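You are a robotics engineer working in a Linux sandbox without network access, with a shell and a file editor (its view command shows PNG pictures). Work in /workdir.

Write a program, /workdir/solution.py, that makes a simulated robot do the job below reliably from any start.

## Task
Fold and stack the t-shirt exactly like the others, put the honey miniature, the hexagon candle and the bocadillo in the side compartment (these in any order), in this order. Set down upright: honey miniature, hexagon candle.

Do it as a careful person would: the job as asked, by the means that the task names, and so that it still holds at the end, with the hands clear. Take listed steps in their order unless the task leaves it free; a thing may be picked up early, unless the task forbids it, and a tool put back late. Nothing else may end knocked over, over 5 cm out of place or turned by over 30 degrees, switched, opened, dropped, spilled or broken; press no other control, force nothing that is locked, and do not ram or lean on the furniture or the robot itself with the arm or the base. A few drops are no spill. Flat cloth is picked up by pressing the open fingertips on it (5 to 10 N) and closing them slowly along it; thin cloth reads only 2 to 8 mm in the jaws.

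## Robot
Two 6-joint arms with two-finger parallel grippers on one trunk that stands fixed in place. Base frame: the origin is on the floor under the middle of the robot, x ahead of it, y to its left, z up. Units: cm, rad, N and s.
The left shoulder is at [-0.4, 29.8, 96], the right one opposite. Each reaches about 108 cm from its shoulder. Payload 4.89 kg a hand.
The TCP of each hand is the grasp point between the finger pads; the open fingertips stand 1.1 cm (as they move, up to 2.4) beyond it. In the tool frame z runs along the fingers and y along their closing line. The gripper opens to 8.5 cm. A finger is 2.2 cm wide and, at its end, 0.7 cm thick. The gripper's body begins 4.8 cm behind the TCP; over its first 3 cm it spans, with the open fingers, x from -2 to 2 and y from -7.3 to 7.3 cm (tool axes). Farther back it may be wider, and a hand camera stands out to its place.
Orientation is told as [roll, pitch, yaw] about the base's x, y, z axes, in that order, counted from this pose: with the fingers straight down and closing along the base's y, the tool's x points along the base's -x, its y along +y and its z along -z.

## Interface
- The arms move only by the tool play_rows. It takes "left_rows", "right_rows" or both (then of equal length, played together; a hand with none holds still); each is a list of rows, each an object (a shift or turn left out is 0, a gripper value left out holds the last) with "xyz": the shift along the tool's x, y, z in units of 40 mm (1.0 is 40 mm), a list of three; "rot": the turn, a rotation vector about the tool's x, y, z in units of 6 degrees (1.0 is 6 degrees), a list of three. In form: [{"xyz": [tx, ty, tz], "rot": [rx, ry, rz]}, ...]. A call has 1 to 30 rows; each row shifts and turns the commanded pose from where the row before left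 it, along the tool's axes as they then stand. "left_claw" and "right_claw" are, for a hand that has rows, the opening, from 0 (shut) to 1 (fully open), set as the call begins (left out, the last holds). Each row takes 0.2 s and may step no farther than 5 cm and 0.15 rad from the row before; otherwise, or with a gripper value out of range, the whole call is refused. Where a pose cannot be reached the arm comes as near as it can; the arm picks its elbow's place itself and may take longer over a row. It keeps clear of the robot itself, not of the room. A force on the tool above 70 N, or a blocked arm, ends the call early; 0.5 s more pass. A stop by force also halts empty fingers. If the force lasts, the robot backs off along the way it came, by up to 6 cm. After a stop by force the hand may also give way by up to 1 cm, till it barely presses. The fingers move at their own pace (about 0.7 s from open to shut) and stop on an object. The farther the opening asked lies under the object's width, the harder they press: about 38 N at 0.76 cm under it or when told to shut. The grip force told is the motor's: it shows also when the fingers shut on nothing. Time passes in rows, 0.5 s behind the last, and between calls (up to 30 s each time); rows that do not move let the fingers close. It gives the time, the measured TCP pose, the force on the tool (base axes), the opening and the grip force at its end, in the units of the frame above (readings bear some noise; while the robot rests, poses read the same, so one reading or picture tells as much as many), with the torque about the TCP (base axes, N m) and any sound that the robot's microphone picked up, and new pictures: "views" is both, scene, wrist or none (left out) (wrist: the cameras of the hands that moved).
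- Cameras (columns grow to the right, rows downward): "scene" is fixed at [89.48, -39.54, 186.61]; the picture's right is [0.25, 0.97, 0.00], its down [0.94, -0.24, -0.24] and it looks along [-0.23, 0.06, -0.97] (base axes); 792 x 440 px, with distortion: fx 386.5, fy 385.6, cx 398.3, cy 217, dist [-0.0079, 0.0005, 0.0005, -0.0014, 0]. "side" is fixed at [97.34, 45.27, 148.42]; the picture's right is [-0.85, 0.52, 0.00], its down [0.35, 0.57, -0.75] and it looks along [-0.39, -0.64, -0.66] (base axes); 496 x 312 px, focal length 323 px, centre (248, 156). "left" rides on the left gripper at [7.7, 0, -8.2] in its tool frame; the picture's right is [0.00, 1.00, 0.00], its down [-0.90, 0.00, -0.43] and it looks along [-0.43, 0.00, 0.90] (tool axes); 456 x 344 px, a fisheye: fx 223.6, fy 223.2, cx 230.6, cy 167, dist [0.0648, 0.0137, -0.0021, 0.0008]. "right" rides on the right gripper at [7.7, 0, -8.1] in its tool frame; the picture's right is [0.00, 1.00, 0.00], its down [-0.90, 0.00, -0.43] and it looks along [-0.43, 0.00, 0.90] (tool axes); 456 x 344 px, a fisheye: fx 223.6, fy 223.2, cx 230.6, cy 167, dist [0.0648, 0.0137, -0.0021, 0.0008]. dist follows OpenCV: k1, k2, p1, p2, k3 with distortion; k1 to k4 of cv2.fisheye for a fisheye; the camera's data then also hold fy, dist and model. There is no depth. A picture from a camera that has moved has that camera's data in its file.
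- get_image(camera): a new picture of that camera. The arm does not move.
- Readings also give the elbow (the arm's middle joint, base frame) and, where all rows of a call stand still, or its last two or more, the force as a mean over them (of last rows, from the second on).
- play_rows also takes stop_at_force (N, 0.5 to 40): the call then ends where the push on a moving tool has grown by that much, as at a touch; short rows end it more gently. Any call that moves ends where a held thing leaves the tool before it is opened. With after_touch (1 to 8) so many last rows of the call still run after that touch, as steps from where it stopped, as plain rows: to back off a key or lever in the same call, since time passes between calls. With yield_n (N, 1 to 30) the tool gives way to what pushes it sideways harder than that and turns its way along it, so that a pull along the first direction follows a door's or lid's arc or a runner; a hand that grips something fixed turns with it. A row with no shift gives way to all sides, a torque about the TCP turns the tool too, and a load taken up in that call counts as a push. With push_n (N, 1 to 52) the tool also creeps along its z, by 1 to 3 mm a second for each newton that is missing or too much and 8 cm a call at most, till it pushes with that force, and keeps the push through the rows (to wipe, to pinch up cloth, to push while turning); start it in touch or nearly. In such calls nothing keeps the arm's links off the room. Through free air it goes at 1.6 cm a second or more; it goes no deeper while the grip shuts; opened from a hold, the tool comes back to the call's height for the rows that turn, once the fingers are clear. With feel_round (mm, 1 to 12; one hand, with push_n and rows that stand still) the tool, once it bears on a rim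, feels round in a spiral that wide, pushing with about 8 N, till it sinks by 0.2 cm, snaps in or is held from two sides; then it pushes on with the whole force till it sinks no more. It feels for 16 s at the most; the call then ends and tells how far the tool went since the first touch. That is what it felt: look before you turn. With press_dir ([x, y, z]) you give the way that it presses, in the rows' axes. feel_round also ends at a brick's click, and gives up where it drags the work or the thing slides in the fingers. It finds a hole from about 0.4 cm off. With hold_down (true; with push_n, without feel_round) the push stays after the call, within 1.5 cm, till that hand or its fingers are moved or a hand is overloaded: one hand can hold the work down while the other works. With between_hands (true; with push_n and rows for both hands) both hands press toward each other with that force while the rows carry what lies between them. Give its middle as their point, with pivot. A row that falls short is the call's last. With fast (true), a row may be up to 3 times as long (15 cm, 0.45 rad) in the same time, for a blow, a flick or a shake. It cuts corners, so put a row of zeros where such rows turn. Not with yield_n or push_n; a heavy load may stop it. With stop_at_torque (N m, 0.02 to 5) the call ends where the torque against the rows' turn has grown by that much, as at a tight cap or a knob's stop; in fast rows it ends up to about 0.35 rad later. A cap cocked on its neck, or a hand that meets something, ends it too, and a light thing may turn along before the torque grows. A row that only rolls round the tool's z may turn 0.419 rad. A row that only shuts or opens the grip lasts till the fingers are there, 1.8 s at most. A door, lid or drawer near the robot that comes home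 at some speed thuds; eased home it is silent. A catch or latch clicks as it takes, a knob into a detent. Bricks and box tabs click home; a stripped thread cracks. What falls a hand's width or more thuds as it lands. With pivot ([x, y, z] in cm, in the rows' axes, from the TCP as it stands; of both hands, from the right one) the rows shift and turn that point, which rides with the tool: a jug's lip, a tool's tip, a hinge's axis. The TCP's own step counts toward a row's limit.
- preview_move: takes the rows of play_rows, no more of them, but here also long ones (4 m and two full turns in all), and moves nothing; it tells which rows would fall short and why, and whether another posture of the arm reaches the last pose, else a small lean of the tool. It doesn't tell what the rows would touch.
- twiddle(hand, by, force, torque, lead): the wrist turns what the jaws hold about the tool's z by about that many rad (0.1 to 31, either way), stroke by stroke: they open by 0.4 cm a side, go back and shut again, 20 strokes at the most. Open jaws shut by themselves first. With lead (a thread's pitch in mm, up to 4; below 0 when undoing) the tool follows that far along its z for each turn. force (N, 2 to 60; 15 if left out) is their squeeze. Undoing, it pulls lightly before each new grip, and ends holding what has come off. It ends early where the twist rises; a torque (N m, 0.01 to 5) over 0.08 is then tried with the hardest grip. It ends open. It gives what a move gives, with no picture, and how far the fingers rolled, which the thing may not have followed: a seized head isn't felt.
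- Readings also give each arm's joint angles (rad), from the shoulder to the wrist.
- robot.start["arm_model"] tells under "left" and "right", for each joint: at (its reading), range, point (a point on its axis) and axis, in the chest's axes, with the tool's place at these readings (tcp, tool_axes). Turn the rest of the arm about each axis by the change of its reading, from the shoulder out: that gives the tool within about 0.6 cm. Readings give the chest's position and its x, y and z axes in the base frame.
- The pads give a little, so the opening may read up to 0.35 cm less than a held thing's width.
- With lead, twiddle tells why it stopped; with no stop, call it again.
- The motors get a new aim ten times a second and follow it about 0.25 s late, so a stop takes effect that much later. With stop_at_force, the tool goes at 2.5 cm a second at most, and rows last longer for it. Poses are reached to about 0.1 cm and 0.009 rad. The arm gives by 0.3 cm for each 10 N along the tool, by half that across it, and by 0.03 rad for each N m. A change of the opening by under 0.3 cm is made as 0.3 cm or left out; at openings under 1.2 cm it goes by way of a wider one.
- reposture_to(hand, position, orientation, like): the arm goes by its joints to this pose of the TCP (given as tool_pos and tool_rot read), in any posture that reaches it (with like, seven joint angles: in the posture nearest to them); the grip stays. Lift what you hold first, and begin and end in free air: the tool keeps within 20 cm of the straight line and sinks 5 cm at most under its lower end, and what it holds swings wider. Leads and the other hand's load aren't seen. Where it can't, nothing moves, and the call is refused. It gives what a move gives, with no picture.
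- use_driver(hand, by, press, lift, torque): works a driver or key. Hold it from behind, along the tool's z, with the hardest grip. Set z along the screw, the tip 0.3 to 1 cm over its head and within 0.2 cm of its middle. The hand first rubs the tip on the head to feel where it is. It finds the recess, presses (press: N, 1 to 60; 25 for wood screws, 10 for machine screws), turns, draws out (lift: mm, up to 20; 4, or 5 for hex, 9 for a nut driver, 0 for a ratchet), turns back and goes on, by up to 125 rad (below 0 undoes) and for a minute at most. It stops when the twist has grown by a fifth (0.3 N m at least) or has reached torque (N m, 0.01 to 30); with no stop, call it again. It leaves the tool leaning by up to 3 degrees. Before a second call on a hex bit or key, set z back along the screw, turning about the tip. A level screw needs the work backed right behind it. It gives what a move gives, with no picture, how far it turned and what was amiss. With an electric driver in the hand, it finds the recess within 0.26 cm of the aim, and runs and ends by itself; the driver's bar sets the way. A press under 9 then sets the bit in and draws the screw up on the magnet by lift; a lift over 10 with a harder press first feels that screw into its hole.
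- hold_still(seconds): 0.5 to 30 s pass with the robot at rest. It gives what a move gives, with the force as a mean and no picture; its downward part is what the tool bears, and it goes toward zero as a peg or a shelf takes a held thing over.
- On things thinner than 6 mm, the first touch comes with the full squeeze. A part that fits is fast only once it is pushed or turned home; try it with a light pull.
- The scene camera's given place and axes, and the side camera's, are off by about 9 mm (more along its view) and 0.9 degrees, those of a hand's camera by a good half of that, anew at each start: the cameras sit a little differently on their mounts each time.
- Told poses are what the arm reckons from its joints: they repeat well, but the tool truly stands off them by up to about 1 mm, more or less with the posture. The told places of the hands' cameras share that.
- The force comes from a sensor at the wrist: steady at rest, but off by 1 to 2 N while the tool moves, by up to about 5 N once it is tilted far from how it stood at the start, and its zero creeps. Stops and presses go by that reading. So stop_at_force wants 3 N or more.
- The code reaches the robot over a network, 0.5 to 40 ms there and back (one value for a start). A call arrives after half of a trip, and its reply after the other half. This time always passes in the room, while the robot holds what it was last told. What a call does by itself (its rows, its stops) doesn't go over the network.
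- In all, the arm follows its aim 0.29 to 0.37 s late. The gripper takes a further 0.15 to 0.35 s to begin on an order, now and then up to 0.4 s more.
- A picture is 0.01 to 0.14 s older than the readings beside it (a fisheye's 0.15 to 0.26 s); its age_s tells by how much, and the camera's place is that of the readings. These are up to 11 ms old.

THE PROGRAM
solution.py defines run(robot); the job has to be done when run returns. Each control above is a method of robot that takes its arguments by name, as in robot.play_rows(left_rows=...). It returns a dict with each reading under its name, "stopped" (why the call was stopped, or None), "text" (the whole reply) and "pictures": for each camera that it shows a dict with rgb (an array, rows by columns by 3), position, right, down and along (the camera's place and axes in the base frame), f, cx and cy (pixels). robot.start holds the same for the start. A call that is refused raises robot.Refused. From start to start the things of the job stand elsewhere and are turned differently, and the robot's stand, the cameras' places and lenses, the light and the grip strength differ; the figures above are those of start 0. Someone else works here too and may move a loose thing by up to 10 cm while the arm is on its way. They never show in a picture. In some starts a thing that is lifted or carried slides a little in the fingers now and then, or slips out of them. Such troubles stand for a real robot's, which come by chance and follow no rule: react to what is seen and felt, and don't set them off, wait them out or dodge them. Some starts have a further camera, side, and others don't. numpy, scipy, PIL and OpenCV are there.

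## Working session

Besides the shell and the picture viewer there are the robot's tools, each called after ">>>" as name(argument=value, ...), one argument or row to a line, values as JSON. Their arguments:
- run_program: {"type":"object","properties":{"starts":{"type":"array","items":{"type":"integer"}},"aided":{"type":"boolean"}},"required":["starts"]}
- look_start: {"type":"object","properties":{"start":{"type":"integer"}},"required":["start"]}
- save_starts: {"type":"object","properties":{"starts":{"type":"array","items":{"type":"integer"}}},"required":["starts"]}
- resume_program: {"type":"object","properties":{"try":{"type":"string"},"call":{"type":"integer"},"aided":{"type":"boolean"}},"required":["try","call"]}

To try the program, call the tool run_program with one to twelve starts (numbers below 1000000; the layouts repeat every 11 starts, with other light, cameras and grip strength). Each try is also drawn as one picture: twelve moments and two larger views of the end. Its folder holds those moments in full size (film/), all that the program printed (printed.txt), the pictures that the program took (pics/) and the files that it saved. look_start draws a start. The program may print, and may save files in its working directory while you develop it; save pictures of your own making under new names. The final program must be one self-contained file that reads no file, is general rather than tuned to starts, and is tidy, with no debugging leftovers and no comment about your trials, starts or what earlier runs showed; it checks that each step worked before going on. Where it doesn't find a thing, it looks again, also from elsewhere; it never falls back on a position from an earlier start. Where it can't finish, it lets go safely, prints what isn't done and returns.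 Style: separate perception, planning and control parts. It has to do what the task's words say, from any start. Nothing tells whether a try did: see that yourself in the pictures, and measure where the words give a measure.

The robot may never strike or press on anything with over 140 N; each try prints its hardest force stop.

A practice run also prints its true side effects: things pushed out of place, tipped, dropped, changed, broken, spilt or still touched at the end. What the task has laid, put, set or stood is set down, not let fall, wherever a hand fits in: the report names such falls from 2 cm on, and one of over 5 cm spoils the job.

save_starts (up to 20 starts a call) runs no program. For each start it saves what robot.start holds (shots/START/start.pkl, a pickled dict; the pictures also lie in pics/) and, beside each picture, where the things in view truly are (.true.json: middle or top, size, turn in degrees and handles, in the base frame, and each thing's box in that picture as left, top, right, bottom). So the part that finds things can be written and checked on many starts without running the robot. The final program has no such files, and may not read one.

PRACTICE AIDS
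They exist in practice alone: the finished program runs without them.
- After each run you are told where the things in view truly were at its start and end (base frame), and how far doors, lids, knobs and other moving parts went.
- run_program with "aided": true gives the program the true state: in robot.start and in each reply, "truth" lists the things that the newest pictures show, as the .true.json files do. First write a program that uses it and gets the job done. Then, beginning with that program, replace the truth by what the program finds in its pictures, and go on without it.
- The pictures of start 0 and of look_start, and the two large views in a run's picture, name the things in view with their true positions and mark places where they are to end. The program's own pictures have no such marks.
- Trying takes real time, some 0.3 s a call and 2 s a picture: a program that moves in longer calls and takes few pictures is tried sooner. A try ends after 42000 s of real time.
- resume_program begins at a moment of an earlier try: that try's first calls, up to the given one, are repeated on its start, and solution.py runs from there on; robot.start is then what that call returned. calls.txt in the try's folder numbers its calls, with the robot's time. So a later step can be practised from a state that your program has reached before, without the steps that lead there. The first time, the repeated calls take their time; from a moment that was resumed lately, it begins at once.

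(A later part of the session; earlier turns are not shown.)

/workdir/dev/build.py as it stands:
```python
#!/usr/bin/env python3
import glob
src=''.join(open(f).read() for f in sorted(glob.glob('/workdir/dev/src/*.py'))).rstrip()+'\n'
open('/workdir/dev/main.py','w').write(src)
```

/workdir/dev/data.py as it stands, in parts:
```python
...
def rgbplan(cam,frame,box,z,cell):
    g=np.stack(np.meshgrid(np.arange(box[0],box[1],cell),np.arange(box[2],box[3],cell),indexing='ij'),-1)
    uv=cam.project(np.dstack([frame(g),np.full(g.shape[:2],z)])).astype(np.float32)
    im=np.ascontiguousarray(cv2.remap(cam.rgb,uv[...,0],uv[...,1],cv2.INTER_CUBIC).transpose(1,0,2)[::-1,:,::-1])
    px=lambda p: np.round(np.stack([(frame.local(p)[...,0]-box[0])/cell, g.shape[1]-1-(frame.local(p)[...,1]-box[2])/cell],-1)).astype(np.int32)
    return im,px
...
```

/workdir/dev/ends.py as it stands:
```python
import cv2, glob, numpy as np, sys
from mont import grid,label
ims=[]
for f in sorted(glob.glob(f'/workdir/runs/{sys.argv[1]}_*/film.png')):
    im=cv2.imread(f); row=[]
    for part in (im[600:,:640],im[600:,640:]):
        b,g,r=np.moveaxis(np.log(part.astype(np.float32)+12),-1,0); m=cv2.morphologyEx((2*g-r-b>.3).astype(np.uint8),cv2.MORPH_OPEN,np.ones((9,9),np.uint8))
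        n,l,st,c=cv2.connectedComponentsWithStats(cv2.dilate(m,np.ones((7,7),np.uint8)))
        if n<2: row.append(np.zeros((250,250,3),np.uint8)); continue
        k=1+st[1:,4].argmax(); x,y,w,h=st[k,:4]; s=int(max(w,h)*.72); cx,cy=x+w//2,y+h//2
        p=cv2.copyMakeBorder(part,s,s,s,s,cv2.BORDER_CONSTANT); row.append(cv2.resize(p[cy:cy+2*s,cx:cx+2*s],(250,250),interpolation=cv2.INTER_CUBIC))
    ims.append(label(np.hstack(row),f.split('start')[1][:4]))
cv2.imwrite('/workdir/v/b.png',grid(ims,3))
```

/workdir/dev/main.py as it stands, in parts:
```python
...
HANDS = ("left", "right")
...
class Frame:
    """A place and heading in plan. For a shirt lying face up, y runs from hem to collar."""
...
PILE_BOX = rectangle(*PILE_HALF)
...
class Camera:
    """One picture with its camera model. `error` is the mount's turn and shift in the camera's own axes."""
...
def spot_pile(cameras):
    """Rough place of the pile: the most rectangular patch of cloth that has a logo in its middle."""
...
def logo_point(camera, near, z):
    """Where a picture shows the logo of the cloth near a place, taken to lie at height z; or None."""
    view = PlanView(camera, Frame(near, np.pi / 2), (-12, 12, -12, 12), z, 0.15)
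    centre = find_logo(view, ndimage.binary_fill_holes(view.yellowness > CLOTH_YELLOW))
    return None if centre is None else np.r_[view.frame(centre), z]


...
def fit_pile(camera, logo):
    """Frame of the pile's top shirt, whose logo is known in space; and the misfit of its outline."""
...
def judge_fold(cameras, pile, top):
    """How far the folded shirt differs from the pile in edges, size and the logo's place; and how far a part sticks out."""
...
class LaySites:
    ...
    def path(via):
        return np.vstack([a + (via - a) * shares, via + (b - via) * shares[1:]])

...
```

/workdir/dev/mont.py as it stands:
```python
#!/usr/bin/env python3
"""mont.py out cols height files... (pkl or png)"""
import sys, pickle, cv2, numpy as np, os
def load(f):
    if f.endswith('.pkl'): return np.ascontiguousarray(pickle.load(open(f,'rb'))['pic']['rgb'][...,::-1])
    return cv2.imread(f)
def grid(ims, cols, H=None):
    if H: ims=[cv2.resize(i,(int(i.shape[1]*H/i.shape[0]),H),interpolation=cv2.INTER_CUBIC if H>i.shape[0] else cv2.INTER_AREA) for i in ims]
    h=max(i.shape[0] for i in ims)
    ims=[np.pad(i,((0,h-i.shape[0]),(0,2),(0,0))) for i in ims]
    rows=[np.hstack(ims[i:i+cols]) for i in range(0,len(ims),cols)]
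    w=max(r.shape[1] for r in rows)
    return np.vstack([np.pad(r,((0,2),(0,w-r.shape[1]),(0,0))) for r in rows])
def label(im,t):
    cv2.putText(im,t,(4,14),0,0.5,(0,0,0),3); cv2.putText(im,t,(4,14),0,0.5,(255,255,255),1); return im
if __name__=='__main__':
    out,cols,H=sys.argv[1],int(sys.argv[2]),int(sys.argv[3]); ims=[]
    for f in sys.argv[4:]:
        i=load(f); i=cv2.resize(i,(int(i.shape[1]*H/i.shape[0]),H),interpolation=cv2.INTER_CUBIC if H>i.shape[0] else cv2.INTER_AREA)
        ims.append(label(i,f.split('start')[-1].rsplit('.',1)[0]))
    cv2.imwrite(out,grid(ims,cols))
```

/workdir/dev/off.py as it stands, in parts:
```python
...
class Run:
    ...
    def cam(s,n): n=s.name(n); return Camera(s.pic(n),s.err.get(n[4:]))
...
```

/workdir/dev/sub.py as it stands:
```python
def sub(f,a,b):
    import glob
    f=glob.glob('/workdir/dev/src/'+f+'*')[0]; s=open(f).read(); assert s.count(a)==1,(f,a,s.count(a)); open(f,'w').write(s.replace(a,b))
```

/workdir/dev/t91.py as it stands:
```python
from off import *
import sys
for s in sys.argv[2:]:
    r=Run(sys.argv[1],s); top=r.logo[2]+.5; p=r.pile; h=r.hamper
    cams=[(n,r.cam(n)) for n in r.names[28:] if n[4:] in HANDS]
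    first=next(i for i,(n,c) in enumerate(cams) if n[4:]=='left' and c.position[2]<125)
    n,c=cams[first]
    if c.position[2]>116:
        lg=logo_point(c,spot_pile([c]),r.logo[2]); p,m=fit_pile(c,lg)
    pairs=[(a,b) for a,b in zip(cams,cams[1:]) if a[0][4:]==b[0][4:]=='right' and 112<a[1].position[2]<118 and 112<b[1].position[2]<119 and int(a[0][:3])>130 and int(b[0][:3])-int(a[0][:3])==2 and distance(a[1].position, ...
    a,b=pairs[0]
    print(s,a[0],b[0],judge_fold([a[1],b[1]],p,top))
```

```bash
cd /workdir/dev; sed -i 's/distance(a\[1\].position,b\[1\].position)>17/distance(a[1].position,b[1].position)>14/; s/112<a\[1\].position\[2\]<118 and 112<b\[1\].position\[2\]<119/110<a[1].position[2]<120 and 110<b[1].position[2]<121/' t91.py; python t91.py 031 6607 6608 6609 6610 6613; python - <<'EOF'
from off import *
r=Run('031','6607')
print([(n,np.round(r.cam(n).position).astype(int).tolist()) for n in r.names[36:] if n[4:] in HANDS])
EOF
python ends.py 031; cat ../runs/031_start6607/printed.txt
```

```text
6607 166_right 168_right [2.2  3.65 1.29 1.55]
6608 141_right 143_right [0.55 0.35 1.37 0.89]
6609 155_right 157_right [-0.05  0.4   1.42  0.65]
6610 154_right 156_right [0.45 0.35 1.51 0.63]
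6613 154_right 156_right [0.7  0.15 0.99 0.89]
[('090_left', [56, 10, 105]), ('092_left', [68, 13, 105]), ('105_right', [63, -39, 123]), ('132_right', [52, -17, 123]), ('155_right', [55, -9, 115]), ('158_right', [70, 8, 115]), ('161_right', [49, -8, 123]), ('163_right', [37, -38, 117]), ('166_right', [44, -29, 117]), ('168_right', [46, -45, 117]), ('170_right', [40, -32, 104]), ('180_right', [49, -8, 123]), ('183_right', [62, 14, 104]), ('185_right', [44, -37, 104]), ('194_right', [49, -8, 123]), ('196_right', [62, 14, 104]), ('198_right', [39, -40, 117]), ('200_right', [47, -31, 117]), ('203_right', [48, -47, 117]), ('205_right', [50, -42, 104]), ('215_right', [49, -9, 123]), ('217_right', [55, 11, 104]), ('219_right', [61, 12, 104]), ('221_right', [54, 16, 104]), ('224_right', [45, -36, 104]), ('234_right', [49, -8, 123]), ('236_right', [47, 7, 104]), ('248_left', [53, -3, 123])]
Setback with a gift: stopped in row 5 (right hand): the held thing left the tool; the commanded pose is now the measured one
Done.
```

View /workdir/runs/031_start6607/film.png

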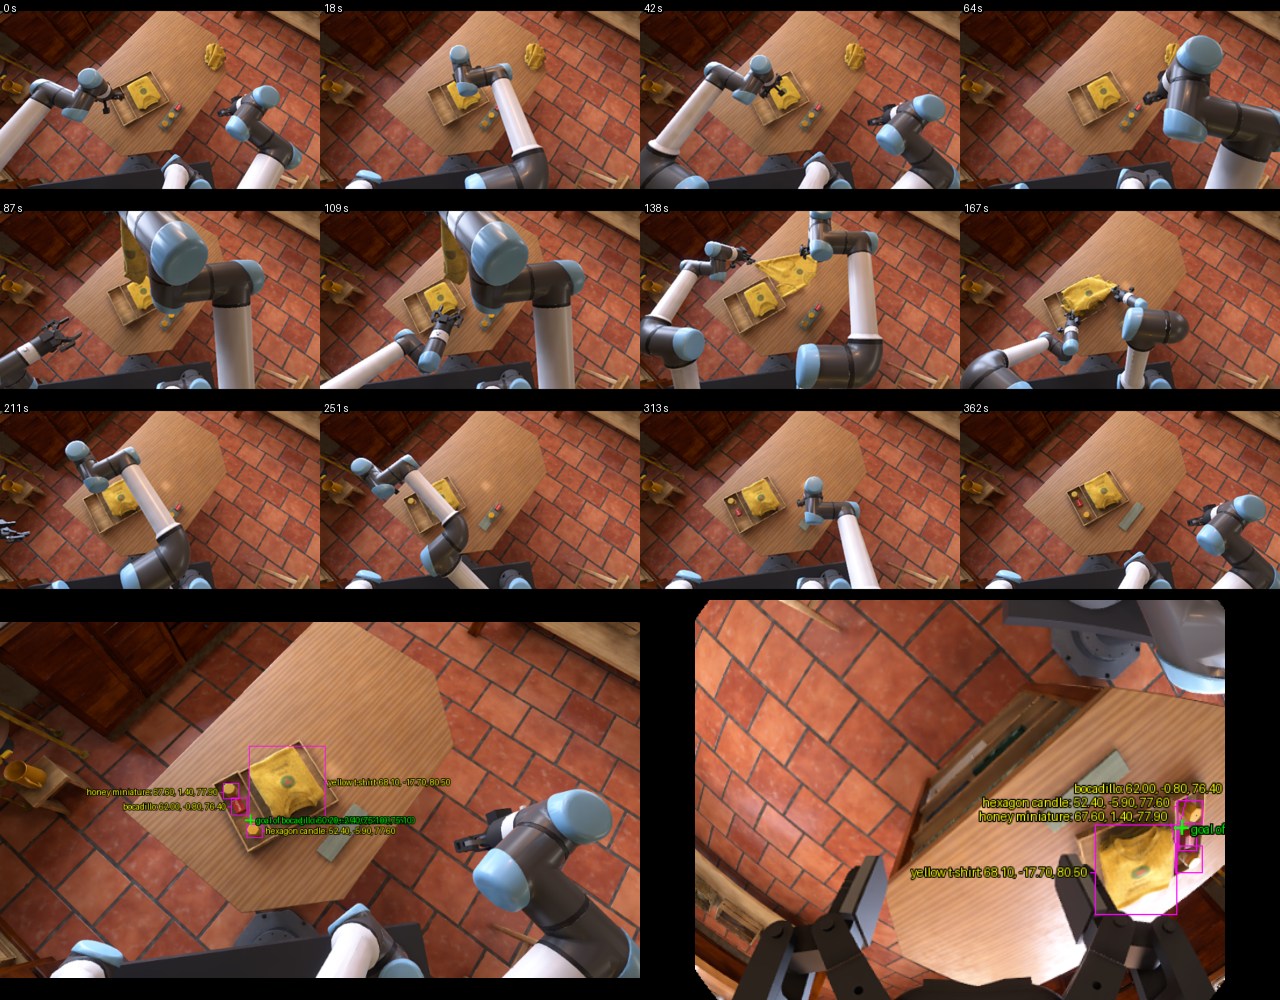

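```bash
cd /workdir/dev; grep judge_fold ../runs/026*/log.txt | sed 's/.*start//; s/.log.txt//; s/cpu.*//' | awk '{print}' | grep -E '1\.(3[0-9]|4[0-9]?) ?\]'; cat > t92.py <<'EOF'
from off import *
ims=[]
r=Run('031','6607'); top=r.logo[2]+.5
n=next(n for n in r.names[28:] if n[4:]=='left' and r.cam(n).position[2]<125); c=r.cam(n); p,m=fit_pile(c,logo_point(c,spot_pile([c]),r.logo[2])); print(6607,judge_fold([r.cam(155),r.cam(158)],p,top))
for s,k in (('6600',129),('6607',132)):
    r=Run('031',s); top=r.logo[2]+.5
    n=next(n for n in r.names[28:] if n[4:]=='left' and r.cam(n).position[2]<125); c=r.cam(n); p,m=fit_pile(c,logo_point(c,spot_pile([c]),r.logo[2]))
    im,px=rgbplan(r.cam(k),p,(-34,26,-16,16),top,.095); cv2.polylines(im,[px(p(PILE_BOX))],True,(255,0,0)); ims.append(label(im,s))
row=np.hstack(ims); ims=[]
for d in sorted(glob.glob('/workdir/runs/026*')):
    fs=sorted(glob.glob(d+'/*check_fold*.pkl'))
    for a,b in zip(fs[::2],fs[1::2]):
        A,B=(pickle.load(open(f,'rb')) for f in (a,b)); p=Frame(*A['pile']); cs=[Camera(x['pic'],x['error']) for x in (A,B)]
        j=judge_fold(cs,p,A['pile_z'])
        if j[3]>1.25:
            im,px=rgbplan(cs[0],p,(-15,15,-16,16),A['pile_z']+1,.095); cv2.polylines(im,[px(p(PILE_BOX))],True,(255,0,0)); ims.append(label(im,d[-4:]+os.path.basename(a)[:3]+f' {j[3]:.2f}'))
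r2=np.hstack(ims[:4]); w=max(row.shape[1],r2.shape[1]); pad=lambda x:np.pad(x,((0,0),(0,w-x.shape[1]),(0,0)))
cv2.imwrite('/workdir/v/a.png',np.vstack([pad(row),pad(r2)]))
EOF
python t92.py
```

```text
4402:#325 [529s r15557]    judge_fold [1.2  0.4  2.13 1.41] 
4410:#242 [392s r11113]    judge_fold [1.2  1.15 1.62 1.37] 
4413:#297 [484s r13737]    judge_fold [1.05 1.15 1.82 1.39] 
6607 [0.45 0.15 1.36 0.62]
```

View /workdir/v/a.png

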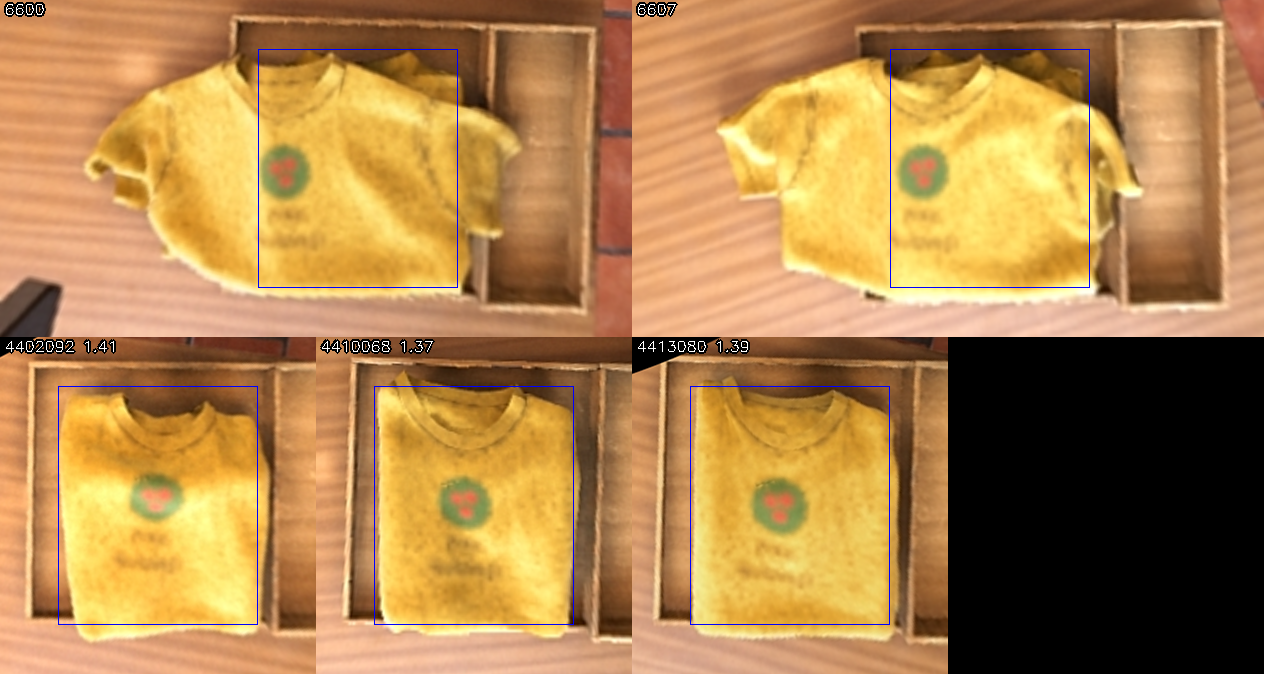

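```bash
cd /workdir/dev; python - <<'EOF'
from sub import sub
sub('10', "NEAT = (2.0, 2.2, 2.4, 1.5)", "NEAT = (2.0, 2.2, 2.4, 1.3)")
EOF
python build.py; cp -r src src_032; cp main.py ../solution.py; cd ..; python -c "import solution; print(solution.NEAT)"; diff <(cat dev/src_031/*.py) <(cat dev/src/*.py)
```

```text
(2.0, 2.2, 2.4, 1.3)
43c43
< NEAT = (2.0, 2.2, 2.4, 1.5)                 # what a folded shirt may be off by: edges, size, logo, parts sticking out
---
> NEAT = (2.0, 2.2, 2.4, 1.3)                 # what a folded shirt may be off by: edges, size, logo, parts sticking out
```

>>> run_program(
  starts=[7700,7701,7702,7703,7704,7705,7706,7707,7708,7709,7710,7711],
)

```text
start 7700: the program ran to its end; ended at 329 s after 188 calls; force stops 0; side effects: none; picture: runs/032_start7700/film.png
truly, at the start (base frame, cm): yellow t-shirt middle [86.6, -64.5, 77.7], its own corners (two of the hem, then the upper outer ends) [[89.2, -62.2, 74.7], [85.8, -63.0, 74.6], [76.7, -61.2, 74.6], [94.3, -71.0, 75.0]], the middle of its top edge [84.5, -68.8, 74.7], 20% lying open; honey miniature middle [53.6, -21.0, 78.1], turned -67.0 degrees; side compartment top [58.3, 8.3, 75.1], turned 142.0 degrees; hexagon candle middle [56.5, -27.7, 77.8], turned -67.0 degrees; bocadillo middle [59.6, -34.9, 76.6], turned -67.0 degrees; folded yellow t-shirt middle [72.1, -2.6, 78.2], turned 142.0 degrees; gift hamper middle [68.3, 0.4, 76.3], turned 142.0 degrees; folded yellow t-shirt middle [72.2, -3.3, 76.1], turned 141.0 degrees; gift board middle [56.7, -28.1, 74.9], turned -67.0 degrees
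truly, at the end (base frame, cm): yellow t-shirt middle [72.8, -1.3, 80.5], its own corners (two of the hem, then the upper outer ends) [[68.4, -5.3, 79.9], [62.5, -4.4, 79.4], [71.8, -2.9, 80.0], [65.5, -3.1, 79.3]], the middle of its top edge [65.6, -10.2, 79.4], 28% lying open; honey miniature middle [63.4, 15.2, 77.9], turned -120.0 degrees; side compartment top [58.3, 8.7, 75.1], turned 141.0 degrees; hexagon candle middle [58.2, 8.6, 77.6], turned 51.0 degrees; bocadillo middle [52.9, 2.2, 76.4], turned 51.0 degrees
Done.

start 7701: the program ran to its end; ended at 825 s after 512 calls; force stops 0; side effects: none; picture: runs/032_start7701/film.png
truly, at the start (base frame, cm): yellow t-shirt middle [95.2, -68.1, 77.7], its own corners (two of the hem, then the upper outer ends) [[97.3, -65.3, 74.7], [94.1, -66.7, 74.6], [84.8, -66.6, 74.6], [103.9, -73.1, 75.0]], the middle of its top edge [93.8, -72.6, 74.7], 19% lying open; honey miniature middle [57.5, -40.2, 78.1], turned 137.0 degrees; side compartment top [54.6, 1.3, 75.1], turned 120.0 degrees; hexagon candle middle [52.1, -35.3, 77.8], turned 137.0 degrees; bocadillo middle [46.3, -29.9, 76.6], turned 137.0 degrees; folded yellow t-shirt middle [63.5, -13.9, 78.2], turned 121.0 degrees; gift hamper middle [61.1, -9.7, 76.3], turned 120.0 degrees; folded yellow t-shirt middle [63.2, -13.7, 76.1], turned 120.0 degrees; gift board middle [51.8, -34.9, 74.9], turned 137.0 degrees
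truly, at the end (base frame, cm): yellow t-shirt middle [64.4, -14.0, 80.5], its own corners (two of the hem, then the upper outer ends) [[58.1, -15.6, 79.8], [52.2, -13.0, 79.4], [62.8, -14.9, 80.1], [57.9, -12.1, 79.3]], the middle of its top edge [55.0, -19.5, 79.4], 28% lying open; honey miniature middle [64.1, 4.5, 77.2], turned 121.0 degrees; side compartment top [54.7, 1.3, 75.1], turned 121.0 degrees; hexagon candle middle [49.3, -2.2, 77.6], turned -149.0 degrees; bocadillo middle [57.0, 1.6, 76.4], turned -149.0 degrees
Setback with a gift: it slipped out
Setback with a gift: it does not stand in the compartment
Setback with a gift: a finger came down on something
Setback with a gift: a finger came down on something
Setback with a gift: a finger came down on something
Setback with a gift: the jaws did not get it alone
Setback with a gift: the jaws did not get it alone
Setback with a gift: the jaws did not get it alone
Setback with a gift: the jaws did not get it alone
Setback with a gift: the jaws did not get it alone
Setback with a gift: the jaws did not get it alone
Setback with a gift: the jaws did not get it alone
Setback with a gift: the jaws did not get it alone
Setback with a gift: the jaws did not get it alone
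Not done: put the honey miniature in the side compartment

start 7702: the program ran to its end; ended at 343 s after 191 calls; force stops 0; side effects: none; picture: runs/032_start7702/film.png
truly, at the start (base frame, cm): yellow t-shirt middle [77.2, -4.7, 77.7], its own corners (two of the hem, then the upper outer ends) [[80.7, -4.3, 74.7], [77.5, -3.0, 74.6], [71.2, 3.8, 74.6], [79.7, -14.6, 75.0]], the middle of its top edge [73.0, -6.9, 74.7], 19% lying open; honey miniature middle [73.7, 45.1, 78.1], turned 86.0 degrees; side compartment top [97.6, 70.1, 75.1], turned 86.0 degrees; hexagon candle middle [74.2, 52.4, 77.8], turned 86.0 degrees; bocadillo middle [74.7, 60.3, 76.6], turned 86.0 degrees; gift board middle [74.2, 52.9, 74.9], turned 86.0 degrees
truly, at the end (base frame, cm): yellow t-shirt middle [97.0, 54.5, 80.5], its own corners (two of the hem, then the upper outer ends) [[89.0, 53.0, 79.5], [88.3, 58.3, 79.4], [94.9, 55.4, 79.7], [94.5, 59.4, 79.3]], the middle of its top edge [86.2, 54.8, 79.5], 28% lying open; honey miniature middle [88.2, 70.7, 77.9], turned 14.0 degrees; side compartment top [97.1, 69.9, 75.1], turned 86.0 degrees; hexagon candle middle [105.8, 69.4, 77.6], turned -5.0 degrees; bocadillo middle [96.6, 70.5, 76.4], turned -1.0 degrees
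Done.

start 7703: the program ran to its end; ended at 285 s after 173 calls; force stops 0; side effects: none; picture: runs/032_start7703/film.png
truly, at the start (base frame, cm): yellow t-shirt middle [82.4, -68.8, 77.7], its own corners (two of the hem, then the upper outer ends) [[85.0, -66.4, 74.7], [81.6, -67.3, 74.6], [72.4, -65.7, 74.6], [90.3, -75.2, 75.0]], the middle of its top edge [80.4, -73.1, 74.7], 19% lying open; honey miniature middle [43.4, -29.7, 78.1], turned -45.0 degrees; side compartment top [46.5, 2.8, 75.1], turned 146.0 degrees; hexagon candle middle [48.6, -34.9, 77.8], turned -45.0 degrees; bocadillo middle [54.2, -40.4, 76.6], turned -45.0 degrees; gift board middle [49.0, -35.2, 74.9], turned -45.0 degrees; folded yellow t-shirt middle [61.0, -7.1, 78.2], turned 146.0 degrees; gift hamper middle [57.0, -4.4, 76.3], turned 146.0 degrees; folded yellow t-shirt middle [61.2, -7.8, 76.1], turned 145.0 degrees
truly, at the end (base frame, cm): yellow t-shirt middle [61.5, -5.6, 80.5], its own corners (two of the hem, then the upper outer ends) [[58.6, -11.6, 79.8], [54.1, -11.3, 79.4], [59.3, -7.4, 79.9], [55.4, -5.9, 79.3]], the middle of its top edge [56.0, -15.3, 79.4], 28% lying open; honey miniature middle [51.0, 9.5, 77.9], turned 21.0 degrees; side compartment top [46.5, 2.8, 75.1], turned 145.0 degrees; hexagon candle middle [46.4, 2.8, 77.6], turned 55.0 degrees; bocadillo middle [41.6, -4.1, 76.4], turned 56.0 degrees
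Done.

start 7704: the program ran to its end; ended at 393 s after 227 calls; force stops 0; side effects: none; picture: runs/032_start7704/film.png
truly, at the start (base frame, cm): yellow t-shirt middle [90.0, -82.6, 77.7], its own corners (two of the hem, then the upper outer ends) [[92.7, -80.4, 74.7], [89.2, -81.1, 74.6], [80.2, -78.8, 74.6], [97.3, -89.6, 75.0]], the middle of its top edge [87.6, -86.8, 74.7], 19% lying open; honey miniature middle [51.3, -40.7, 78.1], turned 156.0 degrees; side compartment top [44.4, -5.0, 75.1], turned 142.0 degrees; hexagon candle middle [44.6, -37.7, 77.8], turned 156.0 degrees; bocadillo middle [37.4, -34.5, 76.6], turned 156.0 degrees; gift board middle [44.2, -37.5, 74.9], turned 156.0 degrees; gift hamper middle [54.5, -12.8, 76.3], turned 142.0 degrees; folded yellow t-shirt middle [58.4, -15.7, 78.2], turned 143.0 degrees; folded yellow t-shirt middle [58.5, -16.5, 76.1], turned 142.0 degrees
truly, at the end (base frame, cm): yellow t-shirt middle [59.3, -14.4, 80.5], its own corners (two of the hem, then the upper outer ends) [[56.2, -17.9, 79.8], [48.5, -17.7, 79.4], [57.9, -17.4, 80.2], [52.7, -14.2, 79.3]], the middle of its top edge [53.2, -24.4, 79.4], 29% lying open; honey miniature middle [39.1, -11.6, 77.9], turned 163.0 degrees; side compartment top [44.4, -4.9, 75.1], turned 142.0 degrees; hexagon candle middle [44.2, -5.3, 77.6], turned -128.0 degrees; bocadillo middle [49.2, 1.5, 76.4], turned -128.0 degrees
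Setback with the shirt: its hem clings to the hand
Done.

start 7705: the program ran to its end; ended at 275 s after 166 calls; force stops 0; side effects: none; picture: runs/032_start7705/film.png
truly, at the start (base frame, cm): yellow t-shirt middle [91.8, -69.5, 77.7], its own corners (two of the hem, then the upper outer ends) [[94.5, -67.2, 74.7], [91.0, -67.9, 74.6], [82.0, -65.8, 74.6], [99.3, -76.2, 75.0]], the middle of its top edge [89.6, -73.7, 74.7], 19% lying open; honey miniature middle [49.8, -36.1, 78.1], turned 140.0 degrees; side compartment top [47.2, -3.6, 75.1], turned 150.0 degrees; hexagon candle middle [44.2, -31.5, 77.8], turned 140.0 degrees; bocadillo middle [38.1, -26.4, 76.6], turned 140.0 degrees; folded yellow t-shirt middle [62.5, -12.3, 78.2], turned 150.0 degrees; gift hamper middle [58.3, -10.0, 76.3], turned 150.0 degrees; folded yellow t-shirt middle [62.6, -12.9, 76.1], turned 150.0 degrees; gift board middle [43.8, -31.2, 74.9], turned 140.0 degrees
truly, at the end (base frame, cm): yellow t-shirt middle [63.0, -11.2, 80.5], its own corners (two of the hem, then the upper outer ends) [[60.0, -17.7, 79.6], [55.7, -17.5, 79.4], [61.2, -12.9, 79.7], [57.6, -12.1, 79.4]], the middle of its top edge [57.8, -21.1, 79.4], 29% lying open; honey miniature middle [42.8, -10.6, 77.9], turned 140.0 degrees; side compartment top [47.2, -3.6, 75.1], turned 150.0 degrees; hexagon candle middle [47.1, -3.4, 77.6], turned -120.0 degrees; bocadillo middle [51.3, 3.6, 76.4], turned -120.0 degrees
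Done.

start 7706: the program ran to its end; ended at 287 s after 172 calls; force stops 0; side effects: none; picture: runs/032_start7706/film.png
truly, at the start (base frame, cm): yellow t-shirt middle [95.2, -59.1, 77.7], its own corners (two of the hem, then the upper outer ends) [[98.2, -57.3, 74.7], [94.7, -57.5, 74.6], [86.1, -54.0, 74.6], [101.6, -67.0, 75.0]], the middle of its top edge [92.4, -62.9, 74.7], 19% lying open; honey miniature middle [54.6, -25.8, 78.1], turned 144.0 degrees; side compartment top [54.7, 8.9, 75.1], turned 125.0 degrees; hexagon candle middle [48.7, -21.5, 77.8], turned 144.0 degrees; bocadillo middle [42.4, -16.8, 76.6], turned 144.0 degrees; folded yellow t-shirt middle [64.8, -5.5, 78.2], turned 125.0 degrees; gift hamper middle [62.0, -1.6, 76.3], turned 125.0 degrees; folded yellow t-shirt middle [64.2, -5.2, 76.1], turned 124.0 degrees; gift board middle [48.3, -21.2, 74.9], turned 144.0 degrees
truly, at the end (base frame, cm): yellow t-shirt middle [65.4, -4.7, 80.6], its own corners (two of the hem, then the upper outer ends) [[59.4, -9.7, 79.6], [56.3, -7.3, 79.4], [63.9, -6.9, 80.3], [59.8, -2.6, 79.3]], the middle of its top edge [57.3, -11.9, 79.4], 27% lying open; honey miniature middle [47.7, 4.1, 77.9], turned 129.0 degrees; side compartment top [54.7, 8.9, 75.1], turned 125.0 degrees; hexagon candle middle [54.6, 8.8, 77.6], turned -146.0 degrees; bocadillo middle [61.5, 13.6, 76.4], turned -145.0 degrees
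Done.

start 7707: the program ran to its end; ended at 373 s after 216 calls; force stops 0; side effects: none; picture: runs/032_start7707/film.png
truly, at the start (base frame, cm): yellow t-shirt middle [91.1, -76.6, 77.7], its own corners (two of the hem, then the upper outer ends) [[93.5, -74.0, 74.7], [90.2, -75.1, 74.6], [81.0, -74.0, 74.6], [99.3, -82.4, 75.0]], the middle of its top edge [89.4, -81.0, 74.7], 19% lying open; honey miniature middle [43.1, -30.6, 78.1], turned -46.0 degrees; side compartment top [60.2, -2.5, 75.1], turned 113.0 degrees; hexagon candle middle [48.3, -35.8, 77.8], turned -46.0 degrees; bocadillo middle [53.8, -41.5, 76.6], turned -46.0 degrees; gift hamper middle [65.2, -14.4, 76.3], turned 113.0 degrees; folded yellow t-shirt middle [67.0, -18.8, 78.2], turned 113.0 degrees; folded yellow t-shirt middle [67.1, -19.0, 76.1], turned 112.0 degrees; gift board middle [48.6, -36.2, 74.9], turned -46.0 degrees
truly, at the end (base frame, cm): yellow t-shirt middle [67.7, -18.5, 80.6], its own corners (two of the hem, then the upper outer ends) [[60.9, -22.5, 79.4], [57.5, -18.9, 79.4], [63.5, -19.8, 79.8], [64.3, -15.2, 79.3]], the middle of its top edge [58.1, -24.0, 79.4], 28% lying open; honey miniature middle [67.8, 0.8, 77.9], turned 11.0 degrees; side compartment top [60.3, -2.5, 75.1], turned 113.0 degrees; hexagon candle middle [60.0, -2.7, 77.6], turned 23.0 degrees; bocadillo middle [52.5, -5.8, 76.4], turned 22.0 degrees
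Setback with a gift: stopped in row 6 (right hand): the held thing left the tool; the commanded pose is now the measured one
Done.

start 7708: the program ran to its end; ended at 297 s after 170 calls; force stops 0; side effects: none; picture: runs/032_start7708/film.png
truly, at the start (base frame, cm): yellow t-shirt middle [88.8, -81.0, 77.7], its own corners (two of the hem, then the upper outer ends) [[89.8, -77.6, 74.7], [87.3, -80.1, 74.6], [78.6, -83.4, 74.6], [98.8, -82.4, 75.0]], the middle of its top edge [89.3, -85.7, 74.7], 19% lying open; honey miniature middle [38.6, -35.9, 78.1], turned 117.0 degrees; side compartment top [56.9, -7.0, 75.1], turned 124.0 degrees; hexagon candle middle [35.3, -29.4, 77.8], turned 117.0 degrees; bocadillo middle [31.7, -22.3, 76.6], turned 117.0 degrees; gift hamper middle [64.0, -17.7, 76.3], turned 124.0 degrees; folded yellow t-shirt middle [66.7, -21.7, 78.2], turned 124.0 degrees; folded yellow t-shirt middle [66.1, -21.4, 76.1], turned 123.0 degrees; gift board middle [35.1, -28.9, 74.9], turned 117.0 degrees
truly, at the end (base frame, cm): yellow t-shirt middle [67.3, -21.2, 80.5], its own corners (two of the hem, then the upper outer ends) [[61.8, -25.5, 80.6], [57.9, -23.8, 79.4], [64.5, -22.2, 79.7], [62.7, -19.0, 79.3]], the middle of its top edge [58.6, -28.5, 79.4], 28% lying open; honey miniature middle [49.8, -11.5, 77.9], turned 117.0 degrees; side compartment top [56.9, -7.0, 75.1], turned 124.0 degrees; hexagon candle middle [56.6, -7.2, 77.6], turned -147.0 degrees; bocadillo middle [63.8, -2.5, 76.4], turned 33.0 degrees
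Done.

start 7709: the program ran to its end; ended at 335 s after 188 calls; force stops 0; side effects: none; picture: runs/032_start7709/film.png
truly, at the start (base frame, cm): yellow t-shirt middle [86.4, -62.8, 77.7], its own corners (two of the hem, then the upper outer ends) [[89.0, -60.5, 74.7], [85.6, -61.2, 74.6], [76.5, -59.2, 74.6], [93.9, -69.5, 75.0]], the middle of its top edge [84.2, -67.0, 74.7], 20% lying open; honey miniature middle [59.5, -38.9, 78.1], turned 135.0 degrees; side compartment top [52.8, -1.6, 75.1], turned 141.0 degrees; hexagon candle middle [54.3, -33.8, 77.8], turned 135.0 degrees; bocadillo middle [48.7, -28.2, 76.6], turned 135.0 degrees; folded yellow t-shirt middle [66.5, -12.7, 78.2], turned 141.0 degrees; gift hamper middle [62.7, -9.7, 76.3], turned 141.0 degrees; folded yellow t-shirt middle [66.5, -13.4, 76.1], turned 140.0 degrees; gift board middle [54.0, -33.4, 74.9], turned 135.0 degrees
truly, at the end (base frame, cm): yellow t-shirt middle [66.8, -11.5, 80.4], its own corners (two of the hem, then the upper outer ends) [[62.9, -18.3, 79.4], [59.0, -15.7, 79.4], [64.9, -12.6, 79.7], [61.0, -11.2, 79.3]], the middle of its top edge [59.9, -19.7, 79.7], 28% lying open; honey miniature middle [47.4, -8.5, 77.9], turned 141.0 degrees; side compartment top [53.0, -1.2, 75.1], turned 142.0 degrees; hexagon candle middle [52.8, -1.5, 77.6], turned -127.0 degrees; bocadillo middle [57.6, 4.6, 76.4], turned -127.0 degrees
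Done.

start 7710: the program ran to its end; ended at 335 s after 190 calls; force stops 0; side effects: none; picture: runs/032_start7710/film.png
truly, at the start (base frame, cm): yellow t-shirt middle [96.4, -67.8, 77.7], its own corners (two of the hem, then the upper outer ends) [[99.4, -66.0, 74.7], [95.9, -66.2, 74.6], [87.3, -62.8, 74.6], [102.9, -75.6, 75.0]], the middle of its top edge [93.6, -71.6, 74.7], 20% lying open; honey miniature middle [45.2, -28.2, 78.1], turned -14.0 degrees; side compartment top [66.3, 3.9, 75.1], turned 129.0 degrees; hexagon candle middle [52.3, -29.9, 77.8], turned -14.0 degrees; bocadillo middle [60.0, -31.8, 76.6], turned -14.0 degrees; gift board middle [52.8, -30.1, 74.9], turned -14.0 degrees; folded yellow t-shirt middle [77.4, -9.9, 78.2], turned 129.0 degrees; gift hamper middle [74.3, -6.1, 76.3], turned 129.0 degrees; folded yellow t-shirt middle [76.8, -9.7, 76.1], turned 128.0 degrees
truly, at the end (base frame, cm): yellow t-shirt middle [77.6, -9.2, 80.5], its own corners (two of the hem, then the upper outer ends) [[72.8, -15.1, 80.0], [68.7, -11.7, 79.4], [75.5, -12.5, 80.3], [72.1, -7.7, 79.3]], the middle of its top edge [69.1, -18.1, 79.6], 29% lying open; honey miniature middle [72.8, 9.0, 77.9], turned 24.0 degrees; side compartment top [66.3, 4.0, 75.1], turned 128.0 degrees; hexagon candle middle [66.2, 4.0, 77.6], turned 37.0 degrees; bocadillo middle [59.6, -1.1, 76.4], turned 38.0 degrees
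Done.

start 7711: the program ran to its end; ended at 325 s after 188 calls; force stops 0; side effects: none; picture: runs/032_start7711/film.png
truly, at the start (base frame, cm): yellow t-shirt middle [86.6, -64.5, 77.7], its own corners (two of the hem, then the upper outer ends) [[89.2, -62.2, 74.7], [85.8, -63.0, 74.6], [76.7, -61.2, 74.6], [94.3, -71.0, 75.0]], the middle of its top edge [84.5, -68.8, 74.7], 20% lying open; honey miniature middle [53.6, -21.0, 78.1], turned -67.0 degrees; side compartment top [58.3, 8.3, 75.1], turned 142.0 degrees; hexagon candle middle [56.5, -27.7, 77.8], turned -67.0 degrees; bocadillo middle [59.6, -34.9, 76.6], turned -67.0 degrees; folded yellow t-shirt middle [72.1, -2.6, 78.2], turned 142.0 degrees; gift hamper middle [68.3, 0.4, 76.3], turned 142.0 degrees; folded yellow t-shirt middle [72.2, -3.3, 76.1], turned 141.0 degrees; gift board middle [56.7, -28.1, 74.9], turned -67.0 degrees
truly, at the end (base frame, cm): yellow t-shirt middle [72.7, -0.9, 80.4], its own corners (two of the hem, then the upper outer ends) [[68.1, -6.2, 79.4], [62.7, -5.0, 79.4], [70.7, -3.4, 80.4], [68.6, 0.3, 79.3]], the middle of its top edge [66.8, -10.0, 79.7], 28% lying open; honey miniature middle [63.1, 15.2, 77.9], turned -121.0 degrees; side compartment top [58.2, 8.5, 75.1], turned 142.0 degrees; hexagon candle middle [57.9, 8.3, 77.6], turned 52.0 degrees; bocadillo middle [52.7, 1.8, 76.4], turned 50.0 degrees
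Done.
```

```bash
cd /workdir/dev; cat src/55_gift_eyes.py; python - <<'EOF'
from off import *
r=Run('032','7701')
L=[(n,np.round(r.cam(n).position).astype(int).tolist()) for n in r.names[36:] if n[4:] in HANDS]
print(L[:44])
EOF
awk 'NR>135 && NR<260 {printf "%s:%s%s ", $1,$2,substr($4,1,1)} END {print ""}' ../runs/032_start7701/calls.txt
```

```text
def glints(view):
    """Where a view is nearly white, as the label and the highlights on the side of the jar are."""
    return (view.brightness > 5.3) & (view.warmth < 0.6)


def gift_sightings(camera, sign):
    """Places of small yellow (sign +1) or red (-1) patches that stand out against wood or slate."""
    z = TABLE_Z + 4 + sign
    extent = 0.85 * (camera.position[2] - z)
    view = PlanView(camera, Frame(camera.position, np.pi / 2), (-extent, extent, -extent, extent), z, 0.25)
    mask = view.yellowness > 0.3 if sign > 0 else view.yellowness < -0.15
    mask = view.closed(mask | glints(view) & (view.signed_distance(mask) < 1.3), 0.5)
    return [view.frame(view.grid[blob].mean(0))
            for blob in view.blobs(view.opened(ndimage.binary_fill_holes(mask), 0.9), 5)
            if blob.sum() * view.cell ** 2 < 45
            and np.median(view.yellowness[np.abs(view.signed_distance(blob) - 1.1) < 0.4]) > -0.12]


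def spot_gifts(cameras, table, pile):
    """Rough places of the gifts. Each must show in two pictures, since the lamp's glare hides some and feigns others."""
    spots = []
    for sign in (1, -1):
        groups = []
        for place in (place for camera in cameras for place in gift_sightings(camera, sign)):
            if outside(table, place) < -1 and outside(pile(PILE_BOX), place) > 2.5:
                group = next((group for group in groups if distance(np.mean(group, 0), place) < 2.8), None)
                if group is None:
                    groups.append([place])
                else:
                    group.append(place)
        spots += [Spot(sign, np.mean(group, 0)) for group in sorted(groups, key=len, reverse=True) if len(group) > 1]
    return spots


def fit_gift(camera, sign, near, ground):
    """The gift that best fits the outline seen from straight above a place, on ground of a given height."""
    fits = []
    for kind in GIFT_KINDS + (FALLEN,):
        if kind.sign != sign:
            continue
        view = PlanView(camera, Frame(near, np.pi / 2), (-8, 8, -8, 8), ground + kind.height, 0.1)
        colour = np.clip(sign * (view.yellowness - 0.12), 0, 0.4)
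        if kind is FALLEN:
            colour = np.maximum(colour, 0.3 * glints(view))
        points, normals = along_outline(kind.outline, 0.3)

        def cost(placements):
            inner, outer = (view.sample(colour, placed(points + normals * d, placements)) for d in (-0.22, 0.22))
            return -(inner - outer).mean(1) / 0.4

        best, score = best_placement(cost, (0, 0, 0), (3, 3, kind.symmetry / 2), (0.25, 0.25, 0.13))
        fits.append(Gift(kind, view.frame(best[:2]), best[2], kind.favour - score))
    return max(fits, key=lambda gift: gift.score)


def top_heading(cameras, gift, ground):
    """Which way the top of a fallen gift points: a lid is greener than honey, and a wick is a thin pale or dark line."""
    evidence = 0.0
    for camera, end in product(cameras, (1, -1)):
        view = PlanView(camera, Frame(gift.place, gift.angle), (-2, 2.01, -4, 4.01), ground + 2.0, 0.1)
        across, along = np.moveaxis(view.grid, -1, 0)
        blue = ndimage.uniform_filter1d(view.brightness - view.warmth - view.greenness / 2, 4, 1)
        against_sides = np.array([blue - np.roll(blue, cells, 0) for cells in (4, -4)])
        line = np.maximum(against_sides.min(0), -against_sides.max(0))
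        wick = line[(np.abs(across) < 0.45) & (np.abs(end * along - 3.0) < 0.35)].max()
        lid = view.greenness[(np.abs(across) < 1.3) & (np.abs(end * along - 2.2) < 0.35)].mean()
        evidence += end * (wick + 6 * lid)
    return gift.angle + np.pi * (evidence < 0)


[('090_left', [56, 10, 104]), ('092_left', [68, 13, 104]), ('106_right', [67, -38, 122]), ('128_right', [52, -16, 122]), ('152_right', [54, -8, 114]), ('155_right', [68, 7, 114]), ('158_right', [48, -8, 122]), ('160_right', [41, -37, 116]), ('162_right', [48, -28, 116]), ('165_right', [51, -44, 116]), ('167_right', [44, -31, 103]), ('176_right', [48, -8, 122]), ('178_right', [41, -37, 116]), ('180_right', [48, -28, 116]), ('183_right', [50, -44, 116]), ('185_right', [30, -20, 116]), ('187_right', [31, -8, 116]), ('189_right', [42, -20, 116]), ('191_right', [52, 10, 103]), ('193_right', [50, -36, 103]), ('204_right', [48, -8, 122]), ('206_right', [46, 7, 103]), ('208_right', [55, -40, 103]), ('218_right', [48, -8, 122]), ('221_right', [58, 15, 103]), ('223_right', [64, 16, 103]), ('225_right', [58, 21, 103]), ('229_right', [48, -8, 122]), ('231_right', [53, 12, 103]), ('233_right', [46, 7, 103]), ('236_right', [47, -41, 116]), ('238_right', [55, -32, 116]), ('240_right', [56, -48, 116]), ('242_right', [30, -20, 116]), ('244_right', [31, -8, 116]), ('246_right', [42, -20, 116]), ('248_right', [51, -29, 116]), ('250_right', [57, -19, 116]), ('252_right', [61, -34, 116]), ('255_right', [50, 22, 115]), ('257_right', [47, 31, 113]), ('259_right', [60, 22, 113]), ('261_right', [76, -16, 116]), ('263_right', [79, -6, 114])]
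136:219.1g 137:220.9p 138:220.9g 139:223.1p 140:223.1g 141:224.9p 142:229.9p 143:231.6p 144:235.9p 145:237.2p 146:238.4p 147:240.5p 148:240.5g 149:245.7p 150:245.7g 151:247.5p 152:247.6g 153:249.4p 154:249.4g 155:251.9p 156:251.9g 157:253.8p 158:253.8g 159:255.6p 160:255.6g 161:258.4p 162:258.4g 163:261.1p 164:261.1g 165:263.0p 166:268.1p 167:269.7p 168:273.6p 169:275.2p 170:276.4p 171:277.6p 172:279.7p 173:279.7g 174:284.6p 175:284.7g 176:287.4p 177:287.4g 178:288.9p 179:294.0p 180:295.6p 181:301.8p 182:303.0p 183:304.3p 184:305.5p 185:307.6p 186:307.6g 187:312.3p 188:312.3g 189:314.2p 190:314.2g 191:316.2p 192:316.2g 193:317.3p 194:318.6p 195:320.6p 196:320.6g 197:325.5p 198:325.5g 199:327.3p 200:327.4g 201:330.1p 202:330.1g 203:331.9p 204:331.9g 205:333.8p 206:333.8g 207:336.2p 208:336.3g 209:338.1p 210:338.1g 211:340.0p 212:340.0g 213:342.2p 214:342.3g 215:344.1p 216:344.1g 217:346.0p 218:346.0g 219:349.2p 220:349.3g 221:351.1p 222:351.1g 223:353.0p 224:353.0g 225:356.2p 226:356.2g 227:358.1p 228:358.1g 229:359.9p 230:360.0g 231:363.4p 232:363.4g 233:365.4p 234:365.4g 235:367.3p 236:367.3g 237:371.1p 238:375.0p 239:376.2p 240:377.6p 241:381.1p 242:381.1g 243:385.7p 244:385.7g 245:387.5p 246:387.5g 247:389.6p 248:389.7g 249:391.5p 250:391.5g 251:393.4p 252:393.4g 253:395.5p 254:395.5g 255:397.4p 256:397.4g 257:399.4p 258:399.4g 259:403.4p 
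```

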